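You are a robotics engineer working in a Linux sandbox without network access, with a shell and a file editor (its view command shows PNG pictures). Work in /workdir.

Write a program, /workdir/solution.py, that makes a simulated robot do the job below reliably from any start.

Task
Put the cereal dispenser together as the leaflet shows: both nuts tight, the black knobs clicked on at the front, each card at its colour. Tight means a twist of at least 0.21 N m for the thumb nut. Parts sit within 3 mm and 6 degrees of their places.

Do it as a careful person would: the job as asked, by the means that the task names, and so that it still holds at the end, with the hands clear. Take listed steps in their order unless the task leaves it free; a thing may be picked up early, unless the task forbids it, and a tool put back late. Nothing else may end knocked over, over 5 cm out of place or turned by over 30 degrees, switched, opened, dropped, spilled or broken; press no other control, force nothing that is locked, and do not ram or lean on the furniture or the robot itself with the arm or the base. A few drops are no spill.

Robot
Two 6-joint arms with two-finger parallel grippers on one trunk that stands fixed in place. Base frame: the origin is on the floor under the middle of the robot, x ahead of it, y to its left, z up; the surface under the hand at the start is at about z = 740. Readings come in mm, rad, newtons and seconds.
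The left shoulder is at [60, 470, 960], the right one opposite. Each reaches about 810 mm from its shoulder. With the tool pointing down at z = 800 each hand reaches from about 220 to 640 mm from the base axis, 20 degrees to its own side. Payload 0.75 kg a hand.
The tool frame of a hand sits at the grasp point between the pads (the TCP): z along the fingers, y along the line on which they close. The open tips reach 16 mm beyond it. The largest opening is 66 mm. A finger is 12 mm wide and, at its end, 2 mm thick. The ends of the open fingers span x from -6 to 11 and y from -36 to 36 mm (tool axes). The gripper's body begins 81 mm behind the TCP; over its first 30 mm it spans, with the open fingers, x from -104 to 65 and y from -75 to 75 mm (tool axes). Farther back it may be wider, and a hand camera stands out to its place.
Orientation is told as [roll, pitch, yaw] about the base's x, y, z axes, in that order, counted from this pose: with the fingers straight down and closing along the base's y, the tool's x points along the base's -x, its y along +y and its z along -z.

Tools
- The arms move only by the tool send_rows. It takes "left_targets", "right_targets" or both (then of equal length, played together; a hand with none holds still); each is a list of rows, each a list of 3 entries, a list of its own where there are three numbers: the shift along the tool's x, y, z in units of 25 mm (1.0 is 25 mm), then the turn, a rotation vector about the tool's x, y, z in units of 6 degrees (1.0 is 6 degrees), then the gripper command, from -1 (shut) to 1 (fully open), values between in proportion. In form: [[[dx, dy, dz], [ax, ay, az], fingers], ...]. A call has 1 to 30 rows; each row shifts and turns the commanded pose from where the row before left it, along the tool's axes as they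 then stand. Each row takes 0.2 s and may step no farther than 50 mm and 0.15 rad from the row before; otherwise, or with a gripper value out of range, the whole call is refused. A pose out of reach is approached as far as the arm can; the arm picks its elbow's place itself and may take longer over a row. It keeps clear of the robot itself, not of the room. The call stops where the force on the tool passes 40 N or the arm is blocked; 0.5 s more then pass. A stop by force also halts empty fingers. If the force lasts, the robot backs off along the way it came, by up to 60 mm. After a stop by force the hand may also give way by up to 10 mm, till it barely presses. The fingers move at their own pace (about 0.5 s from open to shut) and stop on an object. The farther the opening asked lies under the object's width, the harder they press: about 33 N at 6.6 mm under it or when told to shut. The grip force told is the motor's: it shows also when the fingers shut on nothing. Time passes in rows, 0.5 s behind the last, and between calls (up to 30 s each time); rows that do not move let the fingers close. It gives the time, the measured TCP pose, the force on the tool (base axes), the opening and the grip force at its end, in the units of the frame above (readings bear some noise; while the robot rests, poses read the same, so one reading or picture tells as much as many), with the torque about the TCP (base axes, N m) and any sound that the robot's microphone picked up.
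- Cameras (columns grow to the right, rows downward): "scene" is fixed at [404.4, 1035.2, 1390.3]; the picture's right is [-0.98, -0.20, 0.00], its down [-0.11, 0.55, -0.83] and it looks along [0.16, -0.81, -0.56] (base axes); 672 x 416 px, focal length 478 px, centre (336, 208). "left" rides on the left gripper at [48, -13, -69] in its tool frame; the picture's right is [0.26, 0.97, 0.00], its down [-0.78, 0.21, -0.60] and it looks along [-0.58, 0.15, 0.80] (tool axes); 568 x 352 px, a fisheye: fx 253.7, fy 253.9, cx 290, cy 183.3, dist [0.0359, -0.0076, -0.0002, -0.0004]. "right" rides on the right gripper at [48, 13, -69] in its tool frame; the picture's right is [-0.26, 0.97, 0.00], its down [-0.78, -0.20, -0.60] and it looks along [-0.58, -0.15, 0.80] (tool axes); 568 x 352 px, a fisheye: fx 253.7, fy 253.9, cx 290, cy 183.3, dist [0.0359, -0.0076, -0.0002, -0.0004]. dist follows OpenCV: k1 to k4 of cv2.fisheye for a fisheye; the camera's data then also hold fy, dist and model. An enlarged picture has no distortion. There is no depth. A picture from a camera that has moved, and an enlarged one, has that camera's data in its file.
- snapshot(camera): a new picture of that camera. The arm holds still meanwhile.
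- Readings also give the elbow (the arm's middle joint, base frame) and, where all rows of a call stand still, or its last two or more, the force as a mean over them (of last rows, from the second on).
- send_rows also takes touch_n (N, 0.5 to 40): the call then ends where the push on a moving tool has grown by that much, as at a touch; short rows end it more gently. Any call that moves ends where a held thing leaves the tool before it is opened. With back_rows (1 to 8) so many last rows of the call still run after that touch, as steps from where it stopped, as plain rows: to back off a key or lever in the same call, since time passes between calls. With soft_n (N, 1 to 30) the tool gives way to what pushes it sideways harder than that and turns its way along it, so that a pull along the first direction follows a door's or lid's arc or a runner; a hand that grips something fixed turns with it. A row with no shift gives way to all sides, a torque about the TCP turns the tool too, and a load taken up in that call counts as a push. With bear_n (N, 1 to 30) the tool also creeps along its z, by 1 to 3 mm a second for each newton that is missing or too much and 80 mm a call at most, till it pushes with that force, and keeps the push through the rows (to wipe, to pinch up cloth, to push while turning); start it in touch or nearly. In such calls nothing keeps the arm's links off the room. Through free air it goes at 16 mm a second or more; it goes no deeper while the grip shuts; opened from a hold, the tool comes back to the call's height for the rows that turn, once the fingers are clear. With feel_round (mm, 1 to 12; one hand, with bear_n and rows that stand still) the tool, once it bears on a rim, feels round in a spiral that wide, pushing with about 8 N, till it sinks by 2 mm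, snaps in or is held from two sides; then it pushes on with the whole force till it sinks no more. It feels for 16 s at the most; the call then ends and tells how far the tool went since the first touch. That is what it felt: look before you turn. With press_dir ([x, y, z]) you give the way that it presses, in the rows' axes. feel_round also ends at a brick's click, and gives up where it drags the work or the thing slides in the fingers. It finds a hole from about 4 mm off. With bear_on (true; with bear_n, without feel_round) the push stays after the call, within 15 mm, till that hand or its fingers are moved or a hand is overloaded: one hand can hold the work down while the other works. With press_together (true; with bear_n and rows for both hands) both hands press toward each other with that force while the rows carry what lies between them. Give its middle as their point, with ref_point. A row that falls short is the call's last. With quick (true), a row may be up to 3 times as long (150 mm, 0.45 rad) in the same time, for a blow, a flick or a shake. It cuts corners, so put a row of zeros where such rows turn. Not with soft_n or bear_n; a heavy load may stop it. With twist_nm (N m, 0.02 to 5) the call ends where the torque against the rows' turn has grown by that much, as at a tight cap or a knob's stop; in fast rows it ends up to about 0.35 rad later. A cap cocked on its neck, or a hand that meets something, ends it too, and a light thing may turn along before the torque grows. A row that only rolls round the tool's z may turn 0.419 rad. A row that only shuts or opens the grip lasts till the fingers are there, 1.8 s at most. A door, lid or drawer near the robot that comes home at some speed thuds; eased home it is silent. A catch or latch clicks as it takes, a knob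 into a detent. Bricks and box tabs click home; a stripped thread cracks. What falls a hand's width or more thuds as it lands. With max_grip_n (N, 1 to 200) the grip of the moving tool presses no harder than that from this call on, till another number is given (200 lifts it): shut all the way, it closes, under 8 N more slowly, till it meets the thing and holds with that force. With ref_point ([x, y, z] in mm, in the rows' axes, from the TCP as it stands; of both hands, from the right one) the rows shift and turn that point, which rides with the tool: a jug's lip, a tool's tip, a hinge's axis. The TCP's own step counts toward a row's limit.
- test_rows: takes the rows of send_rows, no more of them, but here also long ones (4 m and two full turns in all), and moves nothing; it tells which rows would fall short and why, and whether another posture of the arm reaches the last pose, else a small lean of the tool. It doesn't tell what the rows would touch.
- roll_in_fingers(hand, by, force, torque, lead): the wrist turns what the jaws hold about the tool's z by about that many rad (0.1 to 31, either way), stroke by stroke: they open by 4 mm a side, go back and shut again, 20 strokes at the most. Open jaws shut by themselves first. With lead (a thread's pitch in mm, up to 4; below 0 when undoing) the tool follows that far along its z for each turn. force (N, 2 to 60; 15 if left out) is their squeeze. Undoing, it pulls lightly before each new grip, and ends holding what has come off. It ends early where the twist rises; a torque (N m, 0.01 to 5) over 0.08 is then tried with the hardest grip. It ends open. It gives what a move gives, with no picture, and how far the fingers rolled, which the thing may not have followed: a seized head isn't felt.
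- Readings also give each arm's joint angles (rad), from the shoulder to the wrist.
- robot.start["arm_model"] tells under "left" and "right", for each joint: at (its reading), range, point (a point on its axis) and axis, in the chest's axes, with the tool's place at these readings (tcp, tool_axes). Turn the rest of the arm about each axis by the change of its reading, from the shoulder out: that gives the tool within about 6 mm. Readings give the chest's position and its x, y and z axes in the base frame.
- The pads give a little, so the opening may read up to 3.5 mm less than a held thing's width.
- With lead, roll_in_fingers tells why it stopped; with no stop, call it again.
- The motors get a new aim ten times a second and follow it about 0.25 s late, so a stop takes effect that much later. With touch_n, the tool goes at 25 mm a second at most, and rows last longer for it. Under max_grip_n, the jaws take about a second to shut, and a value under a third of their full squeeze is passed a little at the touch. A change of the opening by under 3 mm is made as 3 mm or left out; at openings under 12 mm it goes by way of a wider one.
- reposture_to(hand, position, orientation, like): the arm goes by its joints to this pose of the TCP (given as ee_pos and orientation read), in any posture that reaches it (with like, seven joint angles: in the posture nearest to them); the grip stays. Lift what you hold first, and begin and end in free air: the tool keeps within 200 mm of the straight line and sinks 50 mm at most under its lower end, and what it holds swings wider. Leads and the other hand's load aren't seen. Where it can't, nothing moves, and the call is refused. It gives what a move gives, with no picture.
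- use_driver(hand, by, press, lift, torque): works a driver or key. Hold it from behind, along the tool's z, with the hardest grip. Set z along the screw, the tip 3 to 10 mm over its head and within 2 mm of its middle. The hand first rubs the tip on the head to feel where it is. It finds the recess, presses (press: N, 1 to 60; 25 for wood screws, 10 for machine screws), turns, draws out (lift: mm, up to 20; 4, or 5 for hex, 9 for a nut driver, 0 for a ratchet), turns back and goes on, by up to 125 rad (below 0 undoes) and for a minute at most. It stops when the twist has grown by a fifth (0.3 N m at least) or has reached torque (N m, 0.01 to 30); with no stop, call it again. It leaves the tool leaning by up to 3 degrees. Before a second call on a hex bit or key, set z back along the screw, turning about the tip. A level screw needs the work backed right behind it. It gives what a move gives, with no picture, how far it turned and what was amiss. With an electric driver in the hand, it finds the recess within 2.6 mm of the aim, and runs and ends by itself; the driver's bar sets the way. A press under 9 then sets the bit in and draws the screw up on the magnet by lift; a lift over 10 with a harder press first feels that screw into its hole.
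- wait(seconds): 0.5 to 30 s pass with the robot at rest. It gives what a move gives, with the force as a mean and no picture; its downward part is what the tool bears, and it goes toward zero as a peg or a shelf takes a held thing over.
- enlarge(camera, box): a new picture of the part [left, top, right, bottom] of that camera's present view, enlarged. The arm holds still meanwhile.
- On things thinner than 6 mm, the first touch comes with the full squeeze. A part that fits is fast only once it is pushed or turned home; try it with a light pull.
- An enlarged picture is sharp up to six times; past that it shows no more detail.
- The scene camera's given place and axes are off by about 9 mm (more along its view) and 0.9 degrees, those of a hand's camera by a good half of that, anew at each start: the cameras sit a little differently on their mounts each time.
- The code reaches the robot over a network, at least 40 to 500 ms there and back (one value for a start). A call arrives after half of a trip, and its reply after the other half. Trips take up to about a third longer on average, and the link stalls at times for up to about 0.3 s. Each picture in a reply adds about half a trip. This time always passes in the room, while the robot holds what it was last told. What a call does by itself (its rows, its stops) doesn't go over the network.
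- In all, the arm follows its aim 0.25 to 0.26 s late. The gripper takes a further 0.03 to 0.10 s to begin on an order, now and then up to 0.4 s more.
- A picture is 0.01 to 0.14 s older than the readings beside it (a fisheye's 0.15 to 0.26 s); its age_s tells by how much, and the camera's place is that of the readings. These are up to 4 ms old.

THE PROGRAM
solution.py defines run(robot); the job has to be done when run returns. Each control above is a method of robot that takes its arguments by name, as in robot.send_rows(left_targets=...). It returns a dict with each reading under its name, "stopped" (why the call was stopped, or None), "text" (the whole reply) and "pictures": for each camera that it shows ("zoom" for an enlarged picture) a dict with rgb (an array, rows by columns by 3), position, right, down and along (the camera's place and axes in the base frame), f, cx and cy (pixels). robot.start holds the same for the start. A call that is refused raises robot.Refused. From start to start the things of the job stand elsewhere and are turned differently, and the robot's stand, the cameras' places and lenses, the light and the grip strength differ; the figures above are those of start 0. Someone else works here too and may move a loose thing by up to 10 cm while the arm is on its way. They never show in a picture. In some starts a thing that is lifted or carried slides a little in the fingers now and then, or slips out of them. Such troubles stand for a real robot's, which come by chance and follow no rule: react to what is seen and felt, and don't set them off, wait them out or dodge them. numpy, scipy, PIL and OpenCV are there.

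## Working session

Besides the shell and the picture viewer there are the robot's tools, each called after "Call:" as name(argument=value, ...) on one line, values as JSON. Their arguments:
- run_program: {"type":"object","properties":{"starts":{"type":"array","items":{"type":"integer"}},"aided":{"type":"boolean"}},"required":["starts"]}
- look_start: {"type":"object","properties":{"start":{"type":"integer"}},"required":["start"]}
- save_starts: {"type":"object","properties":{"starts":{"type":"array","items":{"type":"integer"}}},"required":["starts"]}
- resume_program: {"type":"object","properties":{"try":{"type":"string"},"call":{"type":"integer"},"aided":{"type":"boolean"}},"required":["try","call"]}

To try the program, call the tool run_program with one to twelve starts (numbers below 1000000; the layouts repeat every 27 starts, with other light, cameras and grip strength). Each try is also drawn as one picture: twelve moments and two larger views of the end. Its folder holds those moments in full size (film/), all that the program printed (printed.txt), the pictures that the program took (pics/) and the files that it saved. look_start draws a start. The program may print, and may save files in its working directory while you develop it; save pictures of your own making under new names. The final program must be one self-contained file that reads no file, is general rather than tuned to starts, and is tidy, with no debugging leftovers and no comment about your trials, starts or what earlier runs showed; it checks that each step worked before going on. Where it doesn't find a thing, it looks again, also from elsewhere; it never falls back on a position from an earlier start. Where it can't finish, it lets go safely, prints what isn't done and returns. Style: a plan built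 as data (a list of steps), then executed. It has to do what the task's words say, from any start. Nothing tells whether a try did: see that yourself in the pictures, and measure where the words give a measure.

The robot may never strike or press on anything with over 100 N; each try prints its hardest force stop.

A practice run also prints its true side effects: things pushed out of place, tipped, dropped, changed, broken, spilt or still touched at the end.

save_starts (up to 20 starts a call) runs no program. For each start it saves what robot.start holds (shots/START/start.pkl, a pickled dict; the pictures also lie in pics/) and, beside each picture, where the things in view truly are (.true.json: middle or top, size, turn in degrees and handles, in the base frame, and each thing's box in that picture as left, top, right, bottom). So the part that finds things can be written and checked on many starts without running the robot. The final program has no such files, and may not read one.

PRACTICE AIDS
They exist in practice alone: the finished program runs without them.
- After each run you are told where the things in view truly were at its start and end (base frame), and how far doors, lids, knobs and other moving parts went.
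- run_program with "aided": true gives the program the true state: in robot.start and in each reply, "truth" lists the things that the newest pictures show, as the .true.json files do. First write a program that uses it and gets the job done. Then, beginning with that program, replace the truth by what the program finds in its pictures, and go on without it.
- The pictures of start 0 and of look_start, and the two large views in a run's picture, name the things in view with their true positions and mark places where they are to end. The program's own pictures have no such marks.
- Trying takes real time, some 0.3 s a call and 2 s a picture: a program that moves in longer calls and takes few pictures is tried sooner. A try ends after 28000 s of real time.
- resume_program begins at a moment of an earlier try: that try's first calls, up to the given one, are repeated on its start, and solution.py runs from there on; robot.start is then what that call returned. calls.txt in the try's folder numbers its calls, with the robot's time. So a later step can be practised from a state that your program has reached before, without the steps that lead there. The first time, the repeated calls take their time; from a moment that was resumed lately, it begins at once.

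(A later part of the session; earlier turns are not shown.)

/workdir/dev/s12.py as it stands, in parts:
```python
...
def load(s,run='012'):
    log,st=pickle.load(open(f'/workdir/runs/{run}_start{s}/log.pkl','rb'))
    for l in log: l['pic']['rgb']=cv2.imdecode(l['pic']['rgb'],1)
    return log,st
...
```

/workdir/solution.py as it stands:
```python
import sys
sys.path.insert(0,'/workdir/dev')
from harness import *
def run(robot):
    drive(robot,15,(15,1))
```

```bash
cd /workdir; cat dev/lib.py dev/harness.py dev/fake.py dev/lg dev/show.py; ls runs | tail -20; du -sh runs; df -h /workdir | tail -1
```

```text
import os,glob,sys,pickle,time,json
os.environ['OPENBLAS_NUM_THREADS']='1'
for _f in sorted(glob.glob('/workdir/src/[a-z]_*.py')):
    exec(compile(open(_f).read(),_f,'exec'))
from show import tile
np.set_printoptions(precision=2,suppress=True,linewidth=160)
def overlay(view,bodies,others=(),col=(0,255,0),im=None,most=2500,up=1):
    if im is None: im=cv2.resize(view.rgb,None,fx=up,fy=up,interpolation=cv2.INTER_CUBIC) if up>1 else view.rgb.copy()
    p,_=view.edge_points(bodies,others,most)
    if len(p):
        for u in np.rint((view.project(p)+.5)*up-.5).astype(int):
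            if 0<=u[1]<im.shape[0] and 0<=u[0]<im.shape[1]: im[u[1],u[0]]=col
    return im
DEV={'robot':None,'log':None,'t0':time.time(),'pic':0}
def note(*a,level=1):
    r=DEV['robot']; line=(f'[{r.n} {r.t:.0f}s {time.time()-DEV["t0"]:.0f}w] ' if r else '')+('. ' if level>1 else '')+' '.join(map(str,a))
    if DEV['log']: DEV['log'].write(line+'\n')
    elif level<=DEV.get('level',1): print(line)
def view_name(w,v): return (v.camera.parent.side if v.camera.parent else 'scene')+('' if v.fisheye else 'Z')
def dump_views(w,views,name=None):
    if not DEV['log']: return
    ims=[]
    for v in views:
        if v is None: continue
        w.recall(v); im=(255*(v.rgb/255.)**.75).astype(np.uint8)
        for t in w.things: overlay(v,[t.body],w.bodies([t]),(255,0,255) if t.parent in w.arms else (0,255,0),im,most=500)
        ims.append(im if im.shape[1]<700 else cv2.resize(im,(672,416),interpolation=cv2.INTER_AREA))
    if ims: tile(ims,f'v{DEV["robot"].n:04d}_{name or "survey"}.jpg',4 if len(ims)>6 else 3)
def keep_case(w,things,views):
    if DEV.get('case'): DEV['case'](w,things,views)
from lib import *
import lib,io,traceback
class Counter:
    def __init__(s,robot,n0=0): s._r=robot; s.start=robot.start; s.Refused=robot.Refused; s.n=n0; s.t=0; s.truth=None
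    def __getattr__(s,k):
        f=getattr(s._r,k)
        def g(**kw):
            r=f(**kw); s.n+=1; s.t=r.get('time',s.t)
            if r.get('truth'): s.truth=r['truth']
            if r.get('stopped') or k=='roll_in_fingers' or 'ound' in r['text'].split('\n')[0]: note('CALL',k,r.get('stopped'),'|',' '.join(l for l in r['text'].split('\n') if not l.startswith(('left_','right_','chest','time')))[:300])
            elif any(x in r['text'] for x in('click','thud','crack')): note('SOUND',[l for l in r['text'].split('\n') if any(x in l for x in('click','thud','crack'))])
            return r
        return g
KINDS={k:v for k,v in vars(lib).items() if isinstance(v,Kind)}
class P(pickle.Pickler):
    def persistent_id(s,o):
        if isinstance(o,Counter): return 'robot'
        if isinstance(o,Kind): return next((k for k,v in KINDS.items() if v is o),None)
def save(w,name):
    P(open(name,'wb')).dump((w,w.robot.start))
def restore(name,robot):
    class U(pickle.Unpickler):
        def persistent_load(s,i): return robot if i=='robot' else KINDS[i]
    w,start=U(open(name,'rb')).load(); robot.start=start
    return w
def begin(robot,resume=None,n0=0):
    c=Counter(robot,n0); lib.DEV['robot']=c; lib.DEV['log']=open('log.txt','w',buffering=1)
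    if resume: return restore(resume,c)
    c.start={k:v for k,v in robot.start.items()}
    return World(c)
import re
def brief(w): return ' '.join(f'{t.kind.name[:3]}{np.r_[t.T[:3,3]-[0,0,740],yaw_of(t.T)/DEG].round().astype(int).tolist()}'.replace(' ','') for t in w.things)
def drive(robot,upto=None,frm=None,after=None):
    """frm=(run, index of the last step done)"""
    start=re.search(r'start(\d+)',os.getcwd()).group(1); first=0
    if frm:
        f=glob.glob(f'/workdir/runs/{frm[0]:03d}_start{start}*/state_{frm[1]}_*.pkl')[0]; first=frm[1]+1
        w=begin(robot,f,int(f.rsplit('_',1)[1][:-4]))
    else: w=begin(robot)
    try:
        for k,step in list(enumerate(lib.PLAN))[first:upto]:
            note('STEP',k,step.name)
            if not perform(w,step): note('FAILED',k,step.name); break
            save(w,f'state_{k}_{w.robot.n}.pkl')
            if k<2: note(brief(w))
        else:
            if after: after(w)
    except Exception: note('ERROR',traceback.format_exc())
    note('END',brief(w))
    return w
def _case(w,things,views):
    for v in views:
        a=v.camera.parent
        if a and v.fisheye:
            d=apart(v.told,a.reading@w.mounts[a.side])
            if d[0]>.4: note('CREEP',a.side,round(d[0],2),round(d[1]*57,2),v.picture.get('age_s'))
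    if not os.path.exists('/workdir/dev/KEEP'): return
    V=[(dict(v.picture,rgb=cv2.imencode('.jpg',v.rgb,[cv2.IMWRITE_JPEG_QUALITY,98,cv2.IMWRITE_JPEG_SAMPLING_FACTOR,cv2.IMWRITE_JPEG_SAMPLING_FACTOR_444])[1]),v.camera.parent) for v in views]
    P(open(f'case_{w.robot.n:04d}.pkl','wb')).dump((w,things,V))
lib.DEV['case']=_case
def case(f):
    class U(pickle.Unpickler):
        def persistent_load(s,i): return None if i=='robot' else KINDS[i]
    w,things,V=U(open(f,'rb')).load()
    return w,things,[w.view(dict(p,rgb=cv2.imdecode(p['rgb'],1)),a) for p,a in V]
_send=Arm.send
def _logged(s,rows,**o):
    q0=s.q; aim=s.aim; r=_send(s,rows,**o)
    pickle.dump(dict(n=s.robot.n,side=s.side,rows=len(rows),q0=q0,q=s.q,aim=aim,goal=s.goal,way=s.way.copy(),edges=s.edges.copy(),force=s.force,torque=s.reply[s.side+'_torque'],held=s.held and s.held.kind.name,by=[f.name for f in traceback.extract_stack()[-6:-1]],stopped=r,o=o),open('moves.pkl','ab'))
    return r
Arm.send=_logged
def moves(d):
    f=open(f'/workdir/runs/{d}/moves.pkl','rb'); out=[]
    while True:
        try: out.append(pickle.load(f))
        except EOFError: return out
from lib import *
import lib,lay,random
NAMES={'cereal stand':STAND,'crumb pan':PAN,'bridge board':BRIDGE,'cereal chute':CHUTE,'paddle wheel':WHEEL,'cereal hopper':HOPPER,'hopper lid':LID,'thumb nut':NUT,'wheel knob':KNOB}
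class R: pass
STAT={}
def follow(self,path,speed=220.,opening=None,learn=True,**k):
    STAT['t']=STAT.get('t',0)+.2*len(self.paced(np.array([self.q,*path]),speed))+.7; self.q=np.array(path[-1]); self.aim=self.goal=self.q
    if opening is not None and not self.held: self.width=self.opening=opening
def grip(self,o,**k):
    self.opening=o; self.width=o or 20; return self.width
lib.Arm.follow=follow; lib.Arm.grip=grip
lib.holding=lambda a,g:True
lib.observe=lambda w,things,*a,**k:([1]*len(things),[])
lib.right_way_round=lambda v,k,T,o:T
lib.sink=lambda arm,seat,to,aside=0:(slide(arm,seat.out(0)@inv(arm.held.local)),True)[1]
def world(s,seed=0):
    rng=np.random.default_rng(seed+s); r=R(); r.start=pickle.load(open(f'/workdir/shots/{s}/start.pkl','rb')); w=World(r)
    for a in w.arms:
        a.nudge(rng.normal(size=24)*ARM_DOUBT*.6); a.q=a.solve(parked(a))
    cards=[]
    for t in lay.layout(s):
        c=t['centre']; T=on_table(c[0],c[1],t['yaw']*DEG)
        if t['name']=='name card':
            if all(norm(T[:2,3]-P[:2,3])>20 for P in cards): cards.append(T)
            continue
        k=NAMES[t['name']]
        if all(norm(T[:2,3]-x.T[:2,3])>15 for x in w.of(k)): w.rest(Thing(k),T,1,1)
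    T=cards[0].copy(); T[:3,3]=(cards[0][:3,3]+cards[-1][:3,3])/2; w.rest(Thing(FULL_RACK),T,1,1)
    for k in KIT:
        while len(w.of(k))<k.count:
            T=on_table(rng.uniform(380,560),rng.uniform(-380,-150),rng.uniform(0,6))
            if all(gap(k.footprint(T),x.footprint)>15 for x in w.things): w.rest(Thing(k),T,1,1)
    x=w.of(PAN)[0].T[0,3]+370; y=w.of(BRIDGE)[0].T[1,3]+340
    while True:
        T=on_table(x,y,-math.pi/2)
        if all(gap(LEAFLET.footprint(T),t.footprint)>10 for t in w.things): break
        x+=5
    w.rest(Thing(LEAFLET),T,1,1)
    w.table=surely_table(w); unpack_rack(w)
    return w
def draw(w,label=''):
    im=np.full((280,480,3),255,np.uint8); P=lambda p:np.array([240-p[:,1]*.36,280-(p[:,0]-180)*.36]).T.astype(np.int32)
    for t in w.things: cv2.polylines(im,[P(t.footprint)],True,{STAND:(0,0,0),WHEEL:(255,0,0),CHUTE:(0,160,0),HOPPER:(0,128,255)}.get(t.kind,(160,100,0)),1)
    cv2.polylines(im,[P(w.table)],True,(200,200,200))
    cv2.putText(im,label,(5,20),0,.5,(0,0,0)); return im
if __name__=='__main__':
    lines=[]; verbose=len(sys.argv)==2
    def nt(*a,level=1):
        if a[0] in('ways','aside','drags','drag'): lines.append(a); verbose and print('  ',*a)
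    lib.note=nt; ims=[]
    for s in (map(int,sys.argv[1:]) if sys.argv[1:] else range(27)):
        w=world(s); lines.clear(); t0=time.time(); STAT.clear(); res='ok'
        try:
            bring_stand(w); ims.append(draw(w,str(s)))
            for kind,side in [(PAN,0),(CARD,-1),(CARD,1),(BRIDGE,0)]+[(k,sd) for k in (NUT,CHUTE,WHEEL,KNOB,HOPPER,LID) for sd in(-1,1)]:
                fit_part(w,kind,side)
        except Trouble as e:
            res=str(e)
            if verbose: raise
        ways=[a for a in lines if a[0]=='ways']
        print(s,res,'| drags',sum(a[0]=='drag' for a in lines),'aside',[a[1]+('' if a[2] else '!') for a in lines if a[0]=='aside'],'| staged',[a[1] for a in ways if a[4] and (not a[3] or a[3][0]>=a[4][0]+.5)],'max',max([a[3][0] for a in ways if a[3]],default=0),round(time.time()-t0),'s cpu',round(STAT.get('t',0)),'s',flush=True)
    if ims: tile(ims,'/tmp/a.png',4)
#!/bin/bash
# lg RUN [pattern]
for d in /workdir/runs/$1*; do echo "== $(basename $d)"; grep -v '\] \. \|CREEP' $d/log.txt | grep -E "${2:-.}" | sed -E 's/ +/ /g; s/\[ /[/g; s/np\.float64//g; s/array//g; s/ [0-9]+w\]/]/' | cut -c1-${W:-170}; done
import numpy as np, cv2
def tile(ims,out='/tmp/a.png',cols=3,labels=None,scale=1):
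    ims=[cv2.resize(i,None,fx=scale,fy=scale,interpolation=cv2.INTER_AREA if scale<1 else cv2.INTER_CUBIC) if scale!=1 else i for i in ims]
    h=max(i.shape[0] for i in ims);w=max(i.shape[1] for i in ims);rows=(len(ims)+cols-1)//cols
    m=np.zeros((h*rows,w*cols,3),np.uint8)
    for k,i in enumerate(ims):
        if i.ndim==2: i=np.dstack([i]*3)
        y,x=k//cols*h,k%cols*w; m[y:y+i.shape[0],x:x+i.shape[1]]=i
        if labels: cv2.putText(m,str(labels[k]),(x+4,y+16),0,0.5,(0,0,0),3); cv2.putText(m,str(labels[k]),(x+4,y+16),0,0.5,(255,255,0),1)
    cv2.imwrite(out,m[:,:,::-1])
012_start22
012_start26
012_start29
012_start4
012_start5
013_start42
013_start43
013_start54
014_start39
014_start43
014_start52
014_start60
015_start39
015_start43
015_start52
015_start60
016_start43
017_start43
018_start43
019_start43
1.7G	runs
/dev/vda        252G  3.4G   78G   5% /
```

```bash
cd /workdir; ls runs/019_start43 | grep -v jpg; ls runs/019_start43/*.jpg | wc -l; tail -5 runs/019_start43/calls.txt; head -3 runs/019_start43/calls.txt; cat runs/019_start43/printed.txt | tail -40 | cut -c1-400; W=200 dev/lg 019 'STEP|placed|TROUBLE|FAILED'
```

```text
calls.txt
film
film.png
log.txt
moves.pkl
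pics
printed.txt
solution.py
state_10_676.pkl
state_11_714.pkl
state_2_177.pkl
state_3_185.pkl
state_4_361.pkl
state_5_456.pkl
state_6_515.pkl
state_7_549.pkl
state_8_586.pkl
state_9_619.pkl
129
1335 2320.2 s send_rows
1336 2322.4 s send_rows
1337 2324.2 s send_rows
1338 2326.1 s send_rows
1339 2327.9 s send_rows
1 4.4 s send_rows
2 8.6 s send_rows
3 9.1 s snapshot
left card in its slot: the card didn't go into its place
right hopper on its chute: the hopper didn't go into its place
right hopper on its chute: the hopper didn't go into its place
right hopper on its chute: the hopper didn't go into its place
right hopper on its chute: the hopper didn't go into its place
right hopper on its chute: the hopper didn't go into its place
right hopper on its chute: the hopper didn't go into its place
== 019_start43
[141 0s] STEP 2 crumb pan in its recess
[177 356s] placed pan [-0.16 1.67 -1.81 0.85 0.44 -0.49]
[177 356s] STEP 3 telling the cards' colours
[185 375s] STEP 4 left card in its slot
[285 552s] TROUBLE left card in its slot the card didn't go into its place
[361 672s] placed card [0.41 -3.74 0.15 -0.42 0.01 0.18]
[361 672s] STEP 5 right card in its slot
[456 833s] placed card [-0.71 -2.99 0.23 1.73 0.15 -0.22]
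[456 833s] STEP 6 bridge on the posts
[515 935s] placed bridge [0.61 0.15 -2.37 0.16 0.06 -0.04]
[515 935s] STEP 7 left chute in the bridge
[549 1004s] placed chute [-1. -0.24 0.26 0.1 0.03 -0.05]
[549 1004s] STEP 8 right chute in the bridge
[586 1070s] placed chute [1.36 0.25 0.52 0.27 -0.06 -0.24]
[586 1070s] STEP 9 left wheel in its chute
[619 1135s] placed wheel [-0.47 -0.11 -1.02 0.43 3.5 -0.48]
[619 1135s] STEP 10 right wheel in its chute
[676 1245s] placed wheel [0.91 0.32 -0.55 -0.5 -3.9 -0.42]
[676 1245s] STEP 11 left hopper on its chute
[714 1315s] placed hopper [-1.56 0.98 1.45 0.26 0.89 0.07]
[714 1315s] STEP 12 right hopper on its chute
[835 1522s] TROUBLE right hopper on its chute the hopper didn't go into its place
[946 1698s] TROUBLE right hopper on its chute the hopper didn't go into its place
[1049 1863s] TROUBLE right hopper on its chute the hopper didn't go into its place
[1147 2019s] TROUBLE right hopper on its chute the hopper didn't go into its place
[1249 2183s] TROUBLE right hopper on its chute the hopper didn't go into its place
[1339 2328s] TROUBLE right hopper on its chute the hopper didn't go into its place
[1339 2328s] FAILED 12 right hopper on its chute
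```

```bash
cd /workdir; ls; ls start0 start0/pics; python3 -c "
import json
d=json.load(open('shots/0/pics/000_scene.true.json'))
for t in (d if isinstance(d,list) else d.get('things',d)): print(json.dumps(t)[:420])
"
```

```text
dev
lay.py
mont.py
pics
runs
shots
solution.py
src
start0
start0:
pics

start0/pics:
000_left.json
000_left.png
000_right.json
000_right.png
000_scene.json
000_scene.png
{"name": "cereal stand", "centre": [657.0, 136.0, 806.0], "size": [286.0, 130.0, 133.0], "yaw": 164.0, "tilt": 0, "foot_top_z": [740.0, 873.0], "box": [238, 148, 368, 243]}
{"name": "crumb pan", "centre": [319.0, 144.0, 749.0], "size": [200.0, 56.0, 18.0], "yaw": -85.0, "tilt": 0, "foot_top_z": [740.0, 758.0], "box": [430, 200, 462, 259]}
{"name": "bridge board", "centre": [441.0, 114.0, 746.0], "size": [282.0, 59.0, 12.0], "yaw": -94.0, "tilt": 0, "foot_top_z": [740.0, 752.0], "box": [373, 182, 413, 256]}
{"name": "cereal chute", "centre": [493.0, 314.0, 782.0], "size": [58.0, 58.0, 84.0], "yaw": -77.0, "tilt": 0, "foot_top_z": [740.0, 824.0], "box": [344, 228, 376, 276]}
{"name": "paddle wheel", "centre": [368.0, 357.0, 760.0], "size": [45.0, 40.0, 81.0], "yaw": -81.0, "tilt": 90, "foot_top_z": [740.0, 780.0], "box": [397, 273, 440, 296]}
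{"name": "cereal hopper", "centre": [617.0, 316.0, 789.0], "size": [96.0, 96.0, 98.0], "yaw": -171.0, "tilt": 0, "foot_top_z": [740.0, 838.0], "box": [271, 210, 324, 273]}
{"name": "hopper lid", "centre": [597.0, 456.0, 756.0], "size": [100.0, 100.0, 32.0], "yaw": 24.0, "tilt": 0, "foot_top_z": [740.0, 772.0], "box": [262, 285, 323, 333]}
{"name": "cereal chute", "centre": [480.0, -99.0, 782.0], "size": [58.0, 58.0, 84.0], "yaw": -95.0, "tilt": 0, "foot_top_z": [740.0, 824.0], "box": [374, 138, 401, 176]}
{"name": "paddle wheel", "centre": [333.0, -96.0, 760.0], "size": [45.0, 40.0, 81.0], "yaw": -52.0, "tilt": 90, "foot_top_z": [740.0, 780.0], "box": [426, 162, 454, 182]}
{"name": "cereal hopper", "centre": [594.0, -62.0, 789.0], "size": [96.0, 96.0, 98.0], "yaw": 121.0, "tilt": 0, "foot_top_z": [740.0, 838.0], "box": [321, 132, 368, 181]}
{"name": "hopper lid", "centre": [742.0, -230.0, 756.0], "size": [100.0, 100.0, 32.0], "yaw": 96.0, "tilt": 0, "foot_top_z": [740.0, 772.0], "box": [287, 131, 324, 149]}
{"name": "name card", "centre": [390.0, -282.0, 766.0], "size": [56.0, 4.0, 42.0], "yaw": -95.0, "tilt": 0, "foot_top_z": [745.0, 787.0], "box": [421, 127, 426, 145]}
{"name": "name card", "centre": [438.0, -286.0, 766.0], "size": [56.0, 4.0, 42.0], "yaw": -95.0, "tilt": 0, "foot_top_z": [745.0, 787.0], "box": [405, 125, 410, 142]}
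{"name": "thumb nut", "centre": [382.0, 292.0, 747.0], "size": [29.0, 29.0, 15.0], "yaw": -89.0, "tilt": 0, "foot_top_z": [740.0, 755.0], "box": [405, 259, 420, 272]}
{"name": "wheel knob", "centre": [480.0, 453.0, 751.0], "size": [33.0, 33.0, 22.0], "yaw": 130.0, "tilt": 0, "foot_top_z": [740.0, 762.0], "box": [344, 305, 363, 327]}
{"name": "thumb nut", "centre": [309.0, -15.0, 747.0], "size": [29.0, 29.0, 15.0], "yaw": -59.0, "tilt": 0, "foot_top_z": [740.0, 755.0], "box": [443, 187, 456, 197]}
```

```bash
cd /workdir; ls runs/019_start43/*.jpg | tail -45 | xargs -n1 basename | tr '\n' ' '; grep -A28 'STEP 12' runs/019_start43/log.txt | cut -c1-260 | sed -E 's/ +/ /g'; ls pics; ls /tmp/*.png | head -30
```

```text
v0789_stand.jpg v0801_stand.jpg v0811_stand.jpg v0819_stand.jpg v0823_stand.jpg v0841_stand.jpg v0845_stand.jpg v0862_stand.jpg v0877_stand.jpg v0892_stand.jpg v0900_stand.jpg v0913_stand.jpg v0929_stand.jpg v0941_stand.jpg v0952_stand.jpg v0956_stand.jpg v0971_stand.jpg v0986_stand.jpg v1001_stand.jpg v1017_stand.jpg v1033_stand.jpg v1037_stand.jpg v1055_stand.jpg v1059_stand.jpg v1074_stand.jpg v1081_stand.jpg v1093_stand.jpg v1105_stand.jpg v1119_stand.jpg v1135_stand.jpg v1153_stand.jpg v1157_stand.jpg v1172_stand.jpg v1187_stand.jpg v1202_stand.jpg v1216_stand.jpg v1220_stand.jpg v1235_stand.jpg v1255_stand.jpg v1259_stand.jpg v1271_stand.jpg v1285_stand.jpg v1300_stand.jpg v1314_stand.jpg v1328_stand.jpg [714 1315s 1058w] STEP 12 right hopper on its chute
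[714 1315s 1058w] ways hopper 159 (0.6, 'right', 20, array([445., -56.])) None
[716 1321s 1062w] . see hopper all 0.45 0.44 [-0.7 -0.5 0.5 0.2 -0.8 0.4] right 0.43 0.39/554 [-1.1 -0.4 0.6 0. -0.2 0.1]
[721 1331s 1067w] gripped hopper right tilt 20 miss 0.6 width 2.3 of 3 25.9
[723 1333s 1070w] CREEP right 0.47 0.07 0.214
[723 1333s 1070w] . see hopper all 0.48 0.37 [-1.9 1.2 -0.4 0.3 2. 0.4] right 0.48 0.36/499 [-0.7 1. 0.3 0.1 0.1 0.1]
[723 1333s 1070w] in hand hopper [-0.1 1. -0.7 -1.4 1.4 0.1] [0.55]
[729 1348s 1084w] CREEP right 0.45 0.06 0.219
[729 1348s 1084w] . see stand all 0.64 0.60 [ 0.8 -1.2 -1.4 0.3 -0. -0.1] right 0.71 0.69/89 [ 0.5 -0.2 -0.1 -0. -0. -0. ] sceneZ 0.61 0.60/135 [ 0.5 -0.6 -0.1 -0. -0. 0.1] leftZ 0.77 0.72/97 [-0.7 0.8 -1.1 0.1 0.1 -0. ]
[729 1348s 1084w] . see chute all 0.53 0.49 [-0.6 0. -0.2 -0.2 0.1 0.1] right 0.43 0.35/205 [-0.1 -0.1 -0. -0. 0.1 0.2] sceneZ 0.54 0.45/136 [-0.9 0.1 -0.1 -0.1 0.1 -0.3] leftZ 0.65 0.58/363 [-0.1 -0.2 -0.4 -0.1 -0.1 0.2]
[729 1348s 1084w] . see hopper all 0.37 0.35 [ 0.8 0.6 -0.5 0.4 -0.3 -0. ] right 0.51 0.41/513 [ 0.3 0.4 0.1 0.4 -0. -0.1] sceneZ 0.51 0.40/213 [ 0.2 1. -0.5 -0.5 0.2 -0.2] leftZ 0.35 0.24/638 [ 0.1 0.6 -0.2 0.4 -0.3 0.2]
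[729 1348s 1084w] in hand hopper [-0.7 0.7 0.1 -1.1 0.8 0.2] [0.64 0.48 0.51]
[729 1348s 1084w] check fit hopper [ 4.69 -1.84 29.52 -0.21 -0.84 -0.44]
[733 1353s 1089w] CREEP right 0.45 0.06 0.208
[733 1353s 1089w] . see stand all 0.68 0.65 [ 0.2 -0.3 0. 0.1 0. 0.1] right 0.73 0.71/93 [-0.5 0.1 -0. 0. 0. -0.1] sceneZ 0.60 0.59/134 [ 0.5 -0.2 -0.1 -0. -0. 0.1] leftZ 0.80 0.75/96 [-0.1 0.1 -0. 0. 0. -0. ]
[733 1353s 1090w] . see chute all 0.48 0.39 [-0.6 0. -0. -0.4 0.1 -0.1] right 0.35 0.31/268 [-0.1 0.3 -0. -0.2 -0. -0.1] sceneZ 0.43 0.38/91 [-0.6 -0.2 -0.1 -0.1 0.2 -0.3] leftZ 0.64 0.57/365 [-0.1 -0.2 -0.2 -0.1 -0.1 0.1]
[733 1353s 1090w] . see hopper all 0.42 0.38 [ 0.7 0.5 -0.3 0.5 -0.3 0. ] right 0.53 0.46/512 [ 0.3 -1. -0.3 -0.9 -0. -0.1] sceneZ 0.47 0.29/136 [ 0.6 0.8 -0.1 -0. -0. -0. ] leftZ 0.36 0.26/632 [-0.2 0.6 0.1 0.7 0.2 0.1]
[733 1353s 1090w] in hand hopper [-0.5 0.5 0.4 -1. 0.7 0.2] [0.65 0.45 0.52]
[733 1353s 1090w] check fit hopper [-1.02 -2.22 14.17 -0.75 0.22 0.12]
[735 1359s 1093w] peck 0 [0. 0.] [0. 0.] 1.3 [-0.5 -1.16 13.98 0.15 -0.03 -0.27]
[736 1361s 1095w] sink 5 [ 0.23 -2.05 11.45 -0.48 -0.47 -0.16] [15.3 13.8 6.8]
[739 1366s 1100w] peck 1 [-0.41 0.37] [ 0.11 -1. ] 0.8 [-1.26 1.23 15.27 -0.1 -0.33 0.09]
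[740 1369s 1102w] sink 5 [ 0.28 2.11 6.01 -0.19 -0.16 0.03] [3.8 2.1 4.7]
[741 1370s 1105w] sink 0.0 [ 1.38 2.64 2.5 -0. -0.3 0.04] [ 5.6 7.2 12.7]
[742 1372s 1109w] sink -2.5 [ 2.53 2.45 1.66 -0.07 -0.52 0.14] [ 3.5 4.3 12.3]
[745 1378s 1116w] peck 2 [ 0.07 -0.77] [1.11 0. ] 1.6 [-2.18 0.34 11.87 0.17 0.19 0.15]
[746 1380s 1119w] sink 5 [ 0.89 -2.32 9.81 -0.36 -0.43 -0.17] [ 5.8 3.9 10.8]
[750 1382s 1124w] CREEP right 0.51 0.03 0.21
[750 1382s 1124w] . see stand all 0.70 0.66 [ 0.2 -0.2 -0.3 0.1 0. 0. ] right 0.71 0.68/89 [-0.3 -0.3 -0.2 -0. 0. -0. ] sceneZ 0.63 0.62/135 [ 0.4 0. -0.1 -0. -0. 0. ] leftZ 0.82 0.77/95 [-0.1 0.2 -0. 0. 0. -0. ]
/tmp/a.png
/tmp/b.png
```

View /workdir/runs/019_start43/v0733_stand.jpg

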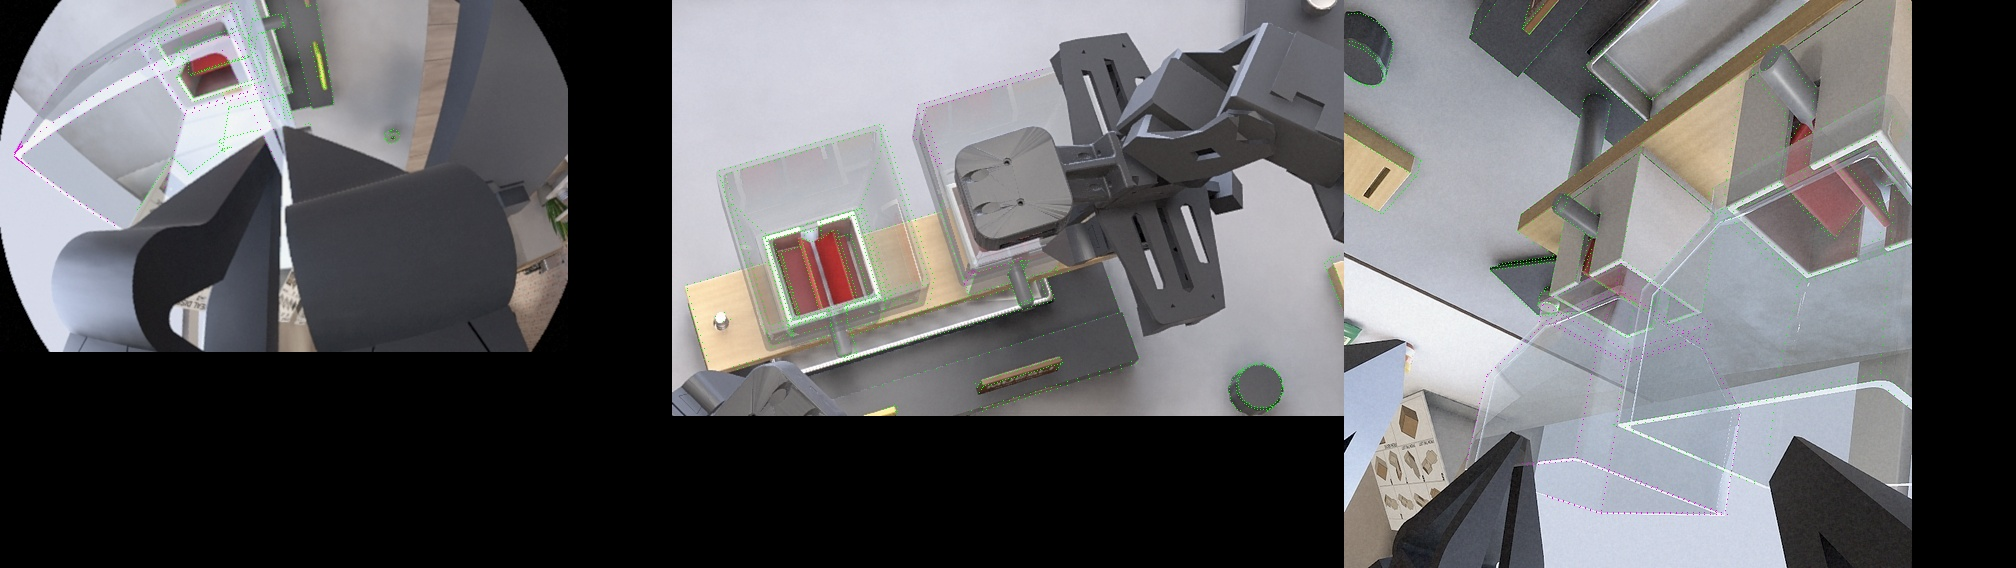

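```bash
cd /workdir; awk '/STEP 12/{f=1} f' runs/019_start43/log.txt | grep -E 'peck|sink|check fit' | head -90 | sed -E 's/ +/ /g; s/\[ /[/g; s/ [0-9]+s [0-9]+w\]/]/' | cut -c1-110
```

```text
[729] check fit hopper [4.69 -1.84 29.52 -0.21 -0.84 -0.44]
[733] check fit hopper [-1.02 -2.22 14.17 -0.75 0.22 0.12]
[735] peck 0 [0. 0.] [0. 0.] 1.3 [-0.5 -1.16 13.98 0.15 -0.03 -0.27]
[736] sink 5 [0.23 -2.05 11.45 -0.48 -0.47 -0.16] [15.3 13.8 6.8]
[739] peck 1 [-0.41 0.37] [0.11 -1. ] 0.8 [-1.26 1.23 15.27 -0.1 -0.33 0.09]
[740] sink 5 [0.28 2.11 6.01 -0.19 -0.16 0.03] [3.8 2.1 4.7]
[741] sink 0.0 [1.38 2.64 2.5 -0. -0.3 0.04] [5.6 7.2 12.7]
[742] sink -2.5 [2.53 2.45 1.66 -0.07 -0.52 0.14] [3.5 4.3 12.3]
[745] peck 2 [0.07 -0.77] [1.11 0. ] 1.6 [-2.18 0.34 11.87 0.17 0.19 0.15]
[746] sink 5 [0.89 -2.32 9.81 -0.36 -0.43 -0.17] [5.8 3.9 10.8]
[750] check fit hopper [-0.74 -2.81 14.46 0.11 0.85 -0.2 ]
[752] peck 3 [0.58 0.76] [1.52 -0.77] 1.3 [-0.01 0.65 15.83 -0.13 -0.23 -0.07]
[753] sink 5 [-0.94 2.75 4.22 -0.05 0.28 0.3 ] [-3.8 -3.3 -0.3]
[754] sink -1.8 [1.25 2.84 2.73 0.01 -0.22 0.08] [6.5 7.9 16. ]
[757] peck 4 [-1.08 -0.19] [1.86 0.23] 1.9 [-4.75 -0.96 13.81 -0.05 0.18 -0.07]
[758] sink 5 [1.22 1.15 8.89 -0.21 -0.37 0.02] [7.2 7.9 12.8]
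[761] peck 5 [1.04 -0.66] [2.86 0.9 ] 0.6 [-1.34 -1.98 13.95 -0.16 -0.1 0.02]
[762] sink 5 [1.03 -2.27 11.08 -0.18 -0.63 -0.18] [4.2 5.4 10.9]
[766] check fit hopper [-1.52 -4.52 14.07 -0.55 1.2 -0.37]
[767] peck 6 [-0.35 1.3 ] [2.85 0.09] 0.4 [-3.1 1.55 13.74 0.11 0.32 -0.2 ]
[768] sink 5 [-1.93 0.29 6. -0.14 -0.35 0.11] [14.5 15.2 4.1]
[769] sink 0.0 [-1.11 -0.32 2.62 -0.29 -0.43 0.37] [7.1 6. 10.7]
[770] sink -2.5 [0.2 1.44 1.79 -0.35 -0.61 0.33] [8.4 7.7 13.2]
[773] peck 7 [-0.67 -1.29] [3.13 0.16] 0.6 [-3.21 -1.45 14.03 -0.02 -0.11 0.45]
[774] sink 5 [-0.55 -1.42 9.59 -0.12 -0.61 -0.12] [2.3 1.3 9.8]
[777] peck 8 [1.46 0.53] [3.19 0.1 ] 1.1 [-1.24 1.44 13.38 0.04 -0.02 -0.01]
[778] sink 5 [0.47 0.17 10.36 -0.03 -0.51 -0.12] [2.3 3.7 6.7]
[782] check fit hopper [-2.1 2.56 14.35 0.66 0.96 0.07]
[784] peck 9 [-1.53 0.63] [2.69 -0.08] 0.7 [-4.91 0.43 14.28 0.17 -0.05 0.02]
[785] sink 5 [-2.74 1.89 2.94 -0.06 -0.17 -0.08] [-1.5 -0.7 1.5]
[786] sink -2.5 [-0.74 1.95 1.5 -0.06 -0.62 -0.11] [5.7 6.1 11.1]
[789] check fit hopper [-0.67 1.7 2.51 -0.29 -0.74 -0.58]
[792] peck 10 [0.74 -1.58] [3.12 0.45] 1.0 [-3.01 -2.77 13.61 0.01 0. -0.12]
[793] sink 5 [1.47 -0.37 8.83 -0.07 -0.56 -0.14] [8.8 8.5 14.7]
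[796] peck 11 [0.55 1.74] [3.48 1.06] 0.8 [-3.05 1.48 14.58 0.16 -0.11 -0. ]
[797] sink 5 [2.18 2.75 8.66 0.02 -0.9 0.05] [7.2 6.9 10.8]
[801] check fit hopper [2.9 1.12 15.08 -0.27 -0.63 0.24]
[803] peck 12 [-1.65 -0.96] [4.3 1.56] 1.8 [-7.39 -1.5 13.33 0.12 0.18 0.2 ]
[804] sink 5 [-4.05 -3.67 9.07 -0.21 -0.63 -0.29] [7.3 4.1 12.1]
[806] peck 13 [1.94 -0.42] [3.3 0.56] 0.6 [-0.9 -1.42 14.13 -0.38 0.14 -0.06]
[807] sink 5 [0.59 -0.64 4.08 -0.01 -0.07 0.05] [-0.4 0.7 2.9]
[808] sink -1.9 [-0.47 -1.05 1.04 -0.18 -0.33 -0.16] [14.1 13.3 4.2]
[811] check fit hopper [-0.42 -0.13 2.17 0.06 0.49 -0.2 ]
[814] peck 14 [-1.18 1.68] [2.3 0.71] 0.9 [-2.69 0.49 14.72 0.04 -0.13 -0.25]
[815] sink 5 [-3.06 0.87 10.88 -0.34 -0.53 -0.22] [13.6 13.2 5.7]
[819] check fit hopper [-5.47 -0.55 13.53 -0.22 0.15 0.01]
[823] check fit hopper [-1.01 1.09 13.84 0.34 0.38 0.42]
[825] peck 15 [-0.27 -2.11] [1.37 0.3 ] 0.3 [-1.92 -2.42 14.58 -0.01 0.03 -0.04]
[826] sink 5 [1.67 -0.71 9.34 0.23 -0.96 -0.31] [8.3 8.1 15.6]
[828] peck 16 [1.68 1.42] [2.34 1.01] 0.3 [-0.4 0.46 13.46 -0.09 0.05 0.07]
[829] sink 5 [0.16 0.33 5.89 -0.06 0.04 0.22] [2. 3. 4.8]
[830] sink -0.1 [1.59 1.59 2.31 0.19 -0.32 0.14] [8.1 7.3 14.8]
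[831] sink -2.5 [1.56 0.7 1.62 0.11 -0.57 -0.04] [8.2 8. 15.9]
[833] peck 17 [-2.27 0.09] [2.28 0.65] 0.6 [-3.99 -0.57 14.33 -0.03 -0.21 -0.01]
[834] sink 5 [-1.56 -2.12 10.09 -0.38 -0.77 -0.05] [8.1 7.8 16.1]
[841] check fit hopper [-1.13 0.84 27.17 0. 1.19 0.18]
[845] check fit hopper [-0.53 1.11 14.28 0.18 0.01 0.22]
[847] peck 0 [0. 0.] [0. 0.] 0.5 [-0.4 -0.37 13.68 -0.09 0.13 -0.09]
[848] sink 5 [0.02 0.54 5. 0.09 0.09 0.09] [2.5 1.7 5.1]
[849] sink -1.0 [0.84 1.3 1.93 0.26 -0.15 -0.06] [8.4 7.1 14.1]
[852] peck 1 [-0.41 0.37] [0.42 0.65] 0.7 [-0.38 0.21 13.31 0.03 -0.05 0.1 ]
[853] sink 5 [-1.24 1.06 5.09 0.17 0.13 0.26] [3.4 3. 5.2]
[854] sink -0.9 [0.41 1.15 2.12 0.14 -0.25 0.29] [7.1 6.9 12.8]
[857] peck 2 [0.07 -0.77] [0.83 1.04] 1.2 [-1.94 -1.6 13.47 0.14 -0.03 -0.12]
[858] sink 5 [2.3 -0.5 9.26 0.22 -0.68 -0.14] [8.2 7.1 15.4]
[862] check fit hopper [1. -2. 13.63 -0.12 0.7 -0.66]
[864] peck 3 [0.58 0.76] [1.83 1.18] 1.7 [-2.69 -1.28 12.38 0.15 0.12 -0.29]
[865] sink 5 [1.51 1.63 7.93 0.14 -0.47 0.16] [9.6 7.1 14.3]
[868] peck 4 [-1.08 -0.19] [2.29 1.62] 0.6 [-3.78 -2.28 15.09 -0.11 0.11 -0.11]
[869] sink 5 [-0.28 -2.11 9.61 0.02 -0.68 -0.13] [8.9 7. 15. ]
[871] peck 5 [1.04 -0.66] [2.69 0.66] 0.4 [-1.6 -1.73 14.85 0.02 -0.05 -0.11]
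[872] sink 5 [1.32 0.56 7.71 0.26 -0.6 -0.02] [4.5 3.9 7.7]
[873] sink 1.7 [2.12 0.3 8.54 0.11 -0.82 0.05] [4.2 6.4 12.2]
[877] check fit hopper [1.55 0.04 13.53 0.17 0.25 0.07]
[879] peck 6 [-0.35 1.3 ] [3.23 1.14] 0.6 [-3.75 0.49 12.54 0.29 -0.03 0.01]
[880] sink 5 [-3.44 0.07 10.57 -0.26 -0.24 -0.14] [14.8 12.2 4.7]
[883] peck 7 [-0.67 -1.29] [2.23 0.52] 0.9 [-2.06 -1.68 13.07 0.05 -0.19 -0.02]
[884] sink 5 [0.1 -1.92 10.35 -0.02 -0.68 -0.04] [8.7 8.2 15.9]
[887] peck 8 [1.46 0.53] [2.62 0.21] 0.3 [-0.88 0.17 13.33 -0.11 0.09 0.19]
[888] sink 5 [1.71 1.62 10.08 0.19 -0.64 -0.17] [9. 7.4 14.6]
[892] check fit hopper [-0.97 1.32 14.25 -0.34 0.9 0.21]
[894] peck 9 [-1.53 0.63] [2.74 0.75] 0.3 [-4.43 -0.37 14.14 0.03 -0.02 -0.12]
[895] sink 5 [-1.42 1.35 7.36 0.27 -0.74 -0.04] [7.4 8.5 13.2]
[896] sink 1.4 [-3.15 0.89 2.08 0.22 -0.34 -0. ] [7. 7.4 11.9]
[897] sink -2.5 [0.23 2.83 0.81 0.11 -0.86 0.04] [3. 4.3 10.2]
[900] check fit hopper [-0.32 1.94 1.85 -0.24 -0.38 0.24]
[903] peck 10 [0.74 -1.58] [3.35 1.41] 0.9 [-1.73 -3.29 13.86 0.06 -0.11 0.09]
[904] sink 5 [-3.29 -3.63 11. -0.39 -0.39 -0.35] [14.8 12.2 6.6]
[907] peck 11 [0.55 1.74] [2.35 0.41] 0.8 [-2.16 2.06 13.22 -0.03 0.21 0.2 ]
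[908] sink 5 [-0.65 1.93 6.85 -0.19 -0.2 0.33] [4.2 6. 7.2]
```

```bash
cd /workdir; for r in 016 017 018; do echo == $r; cat runs/${r}_start43/solution.py | head -50; done; cat dev/mv2.py; tail -30 runs/018_start43/log.txt | cut -c1-200
```

```text
== 016
import sys
sys.path.insert(0,'/workdir/dev')
from harness import *
def run(robot):
    w=begin(robot); arm=w.right
    f=lambda v:'['+' '.join(f'{x:6.1f}' for x in v)+']'
    travel(w,w.left,parked(w.left),WIDE)
    T=pose((440,0,930),aimed(0,20*DEG))
    travel(w,arm,T,30)
    q0=arm.q.copy(); p0=arm.reading[:3,3].copy()
    def show(k): note(k,f(1000*(arm.q-q0)),f(arm.reading[:3,3]-p0),'aim-q',f(1000*(arm.aim-arm.q)),arm.force)
    show('arrived')
    for k in range(3): arm.rest(); show('wait')
    for k in range(8): arm.send(arm.rows([arm.aim],30)); show('zero1')
    for k in range(4): arm.send(arm.rows([arm.aim]*10,30)); show('zero10')
    for k in range(8): arm.send(arm.rows([arm.aim+[1e-5*(-1)**k,0,0,0,0,0]],30)); show('tiny')
    for j in (0,2,1,4):
        for sg in (1,-1):
            for k in range(9):
                d=np.zeros(6); d[j]=sg*[.002,.008,.004,0,.003][j]
                arm.send(arm.rows([arm.aim+d],30)); show(f'j{j+1} {sg:+d}')
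            arm.rest(); show('wait ')
    note(arm.reply['text'])
== 017
import sys
sys.path.insert(0,'/workdir/dev')
from harness import *
def run(robot):
    drive(robot,11,(15,1))
== 018
import sys
sys.path.insert(0,'/workdir/dev')
from harness import *
import lib
def run(robot):
    w=begin(robot,'/workdir/runs/015_start43/state_1_141.pkl',141)
    r=w.robot.snapshot(camera='right'); note(list(r))
    thing=w.of(PAN)[0]
    arm,seat=fetch(w,thing,seat_for(w,PAN,0))
    watching = watch(w, w.other(arm), seat.out(seat.depth)[:3, 3], arm.solve(seat.T @ thing.grip.pose))
    travel(w, arm, seat.out(seat.depth + 18) @ inv(thing.local))
    cameras = [arm, None] + [w.other(arm)] * watching
    line_up(w,arm,seat,cameras,seat.depth+3.5)
    w.seat=seat; save(w,f'state_h_{w.robot.n}.pkl')
    for off in ((2,2,0),(-2,2,.5),(2,-2,-.5),(-2,-2,0),(0,0,1)):
        note('TRY',off)
        line_up(w,arm,seat,cameras,seat.depth+3.5)
        s2=Seat(seat.base,seat.local@pose((off[0],off[1],0),rz(off[2]*DEG)),seat.depth,seat.play)
        if not sink(arm, s2, -2.5):
            for size in (3, 4, 5, 6,7):
                if wiggle(arm, s2, size, 3) < SETTLED: break
        check_hold(w,arm,cameras); note('result',offset(thing,seat)*[1,1,1,57,57,57])
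        slide(arm, shifted(arm.T, (seat.depth + 7 - offset(thing, seat)[2]) * UP), 25, learn=False)
from harness import *
class R: pass
r=R(); r.start=pickle.load(open('/workdir/shots/0/start.pkl','rb')); w=World(r)
def tau(arm,m):
    T,pts,axes=arm.links(m['q']); J=np.vstack([np.cross(axes,T[:3,3]-np.array(pts)).T/1000,np.array(axes).T])
    return J.T@np.r_[m['force'],m['torque']]
ims=[]
for d in sys.argv[1:]:
  M=moves(d)
  for side in('left','right'):
    arm=getattr(w,side); ms=[m for m in M if m['side']==side and not m['stopped'] and not m['o']]
    if len(ms)<20: continue
    X=np.array([m['aim']-m['q'] for m in ms]); Y=np.array([tau(arm,m) for m in ms])
    print(d,side,len(ms))
    for j in range(6):
        im=np.full((200,260,3),255,np.uint8); sx=[.04,.06,.04,.03,.04,.03][j]; sy=[4,8,4,1,1,.4][j]
        cv2.line(im,(130,0),(130,200),(200,200,200)); cv2.line(im,(0,100),(260,100),(200,200,200)); cv2.rectangle(im,(0,0),(259,199),(0,0,0))
        for x,y,m in zip(X[:,j],Y[:,j],ms): cv2.circle(im,(int(130+x/sx*130),int(100-y/sy*100)),2,(255,0,0) if m['held'] else (0,0,255),-1)
        cv2.putText(im,f'J{j+1} x{sx} y{sy}',(3,14),0,.45,(0,0,0)); ims.append(im)
        a=np.polyfit(X[:,j],Y[:,j],1); print('  J',j+1,'k',a.round(2),'res',np.std(Y[:,j]-np.polyval(a,X[:,j])).round(3),'tau range',np.percentile(Y[:,j],[5,95]))
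tile(ims,'/tmp/a.png',6)
[222 429s 115w] wiggle 3 3 [ 2.74 -2.09  3.63 -0.36 -0.44  0.15] [-11.6 -11.7   4.4] None
[223 435s 119w] wiggle 4 3 [ 2.82 -2.35  2.57 -0.48 -0.45  0.33] [-8.8 -8.5  4.4] None
[224 440s 123w] wiggle 5 3 [ 3.8  -4.56  1.83 -0.88 -0.88  0.48] [2.  0.7 4.3] None
[225 445s 128w] wiggle 6 3 [ 4.23 -4.03  1.13 -0.65 -0.83  0.63] [ 0.4 -0.5  5.6] None
[227 445s 130w] CREEP right 0.48 0.15 0.22
[227 445s 130w] . see pan all 0.64 0.61 [-0.8 -0.1  2.9 -0.7 -1.3 -0.4] right 0.54 0.51/282 [-0.6 -0.8  2.7 -0.6 -0.1  0.2] leftZ 0.69 0.63/185 [-0.5  0.6 -0.8  0.2 -0.1 -0.2]
[227 445s 130w] in hand pan [-1.6 -1.  -4.1 -3.1 -0.1  0.8] [0.55]
[227 445s 130w] result [ 2.12 -5.45  4.5  -1.29  0.29  0.51]
[228 448s 132w] TRY (0, 0, 1)
[231 448s 134w] . see stand all 0.49 0.37 [ 0.1 -0.1 -0.6  0.  -0.   0. ] right 0.16 0.14/172 [ 0.6  0.   0.  -0.  -0.  -0. ] sceneZ 0.64 0.60/358 [ 0.3  0.   0.  -0.  -0.  -0. ] leftZ 0.58 0.55/436 [
[231 448s 134w] . see pan all 0.57 0.52 [ 0.6 -0.8 -1.9  0.6 -0.4 -0.3] right 0.58 0.54/279 [-0.8 -0.3  1.5 -1.1 -0.6 -0.3] sceneZ 0.59 0.48/197 [ 0.4 -0.2  0.1 -0.1  0.2 -0. ] leftZ 0.64 0.52/202 [-0
[231 448s 134w] in hand pan [-1.3 -0.7 -4.7 -2.5  0.4  1.1] [0.49 0.51]
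[231 448s 134w] line up pan [-0.15 -5.38  8.6  -1.61  1.27 -0.15]
[235 458s 139w] settled 1.46 [-0.73 -1.27 10.9  -0.25  0.1  -0.17]
[238 458s 142w] CREEP right 0.44 0.1 0.225
[238 458s 142w] . see stand all 0.53 0.39 [ 0.1 -0.1 -0.6  0.  -0.2  0.1] right 0.39 0.24/167 [-1.   0.6  1.9  0.1  0.1  0.1] sceneZ 0.69 0.64/370 [ 0.9 -0.   0.1 -0.  -0.1 -0.1] leftZ 0.60 0.57/434 [
[238 458s 142w] . see pan all 0.58 0.55 [-0.4  0.1 -1.6  1.  -0.6  0.2] right 0.59 0.54/278 [-0.5 -0.2  0.7 -1.1 -0.5 -0.1] sceneZ 0.58 0.51/206 [-0.4  0.3 -0.3 -0.2 -0.2  0.1] leftZ 0.66 0.61/201 [-0
[238 458s 142w] in hand pan [-1.4 -0.3 -4.4 -2.   0.3  0.7] [0.54 0.54]
[238 458s 142w] line up pan [-1.03 -1.93  9.08 -1.01  0.06 -0.07]
[239 462s 144w] settled 0.65 [ 0.04  0.16  7.88 -0.06  0.21  0.01]
[240 464s 145w] sink 1.4 [ 1.1  -0.74  3.7  -0.1  -0.2  -0.07] [-13.6 -14.7   6.2]
[241 466s 146w] sink -2.5 [ 0.71 -1.4   3.83 -0.09 -0.3   0.01] [0.9 1.2 9.4]
[242 471s 150w] wiggle 3 3 [ 1.14 -1.05  2.63 -0.38 -0.2   0.52] [-6.  -7.8  6.4] None
[243 476s 155w] wiggle 4 3 [ 2.38 -0.18  1.64  0.   -0.36  0.05] [-8.5 -9.1  7.1] None
[244 481s 159w] wiggle 5 3 [ 2.58 -0.62  2.01  0.12 -0.45 -0.14] [-4.3 -4.7  9.2] None
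[245 486s 164w] wiggle 6 3 [ 3.34 -0.1   1.55  0.25 -0.74 -0.28] [-5.1 -5.9  9.8] None
[248 486s 167w] CREEP right 0.43 0.03 0.207
[248 486s 167w] . see pan all 0.62 0.59 [ 0.7 -2.  -0.1 -1.5  0.4 -0.6] right 0.53 0.49/265 [-0.1 -1.3  0.1 -0.2 -1.1 -0.1] sceneZ 0.72 0.67/182 [ 0.6 -0.   0.5  0.   0.9 -0.3] leftZ 0.66 0.63/160 [-0
[248 486s 167w] in hand pan [ 0.4 -0.4 -5.4 -1.8  2.   1.2] [0.57]
[248 486s 167w] result [ 1.31 -0.5   2.9   0.18  0.89  0.1 ]
```

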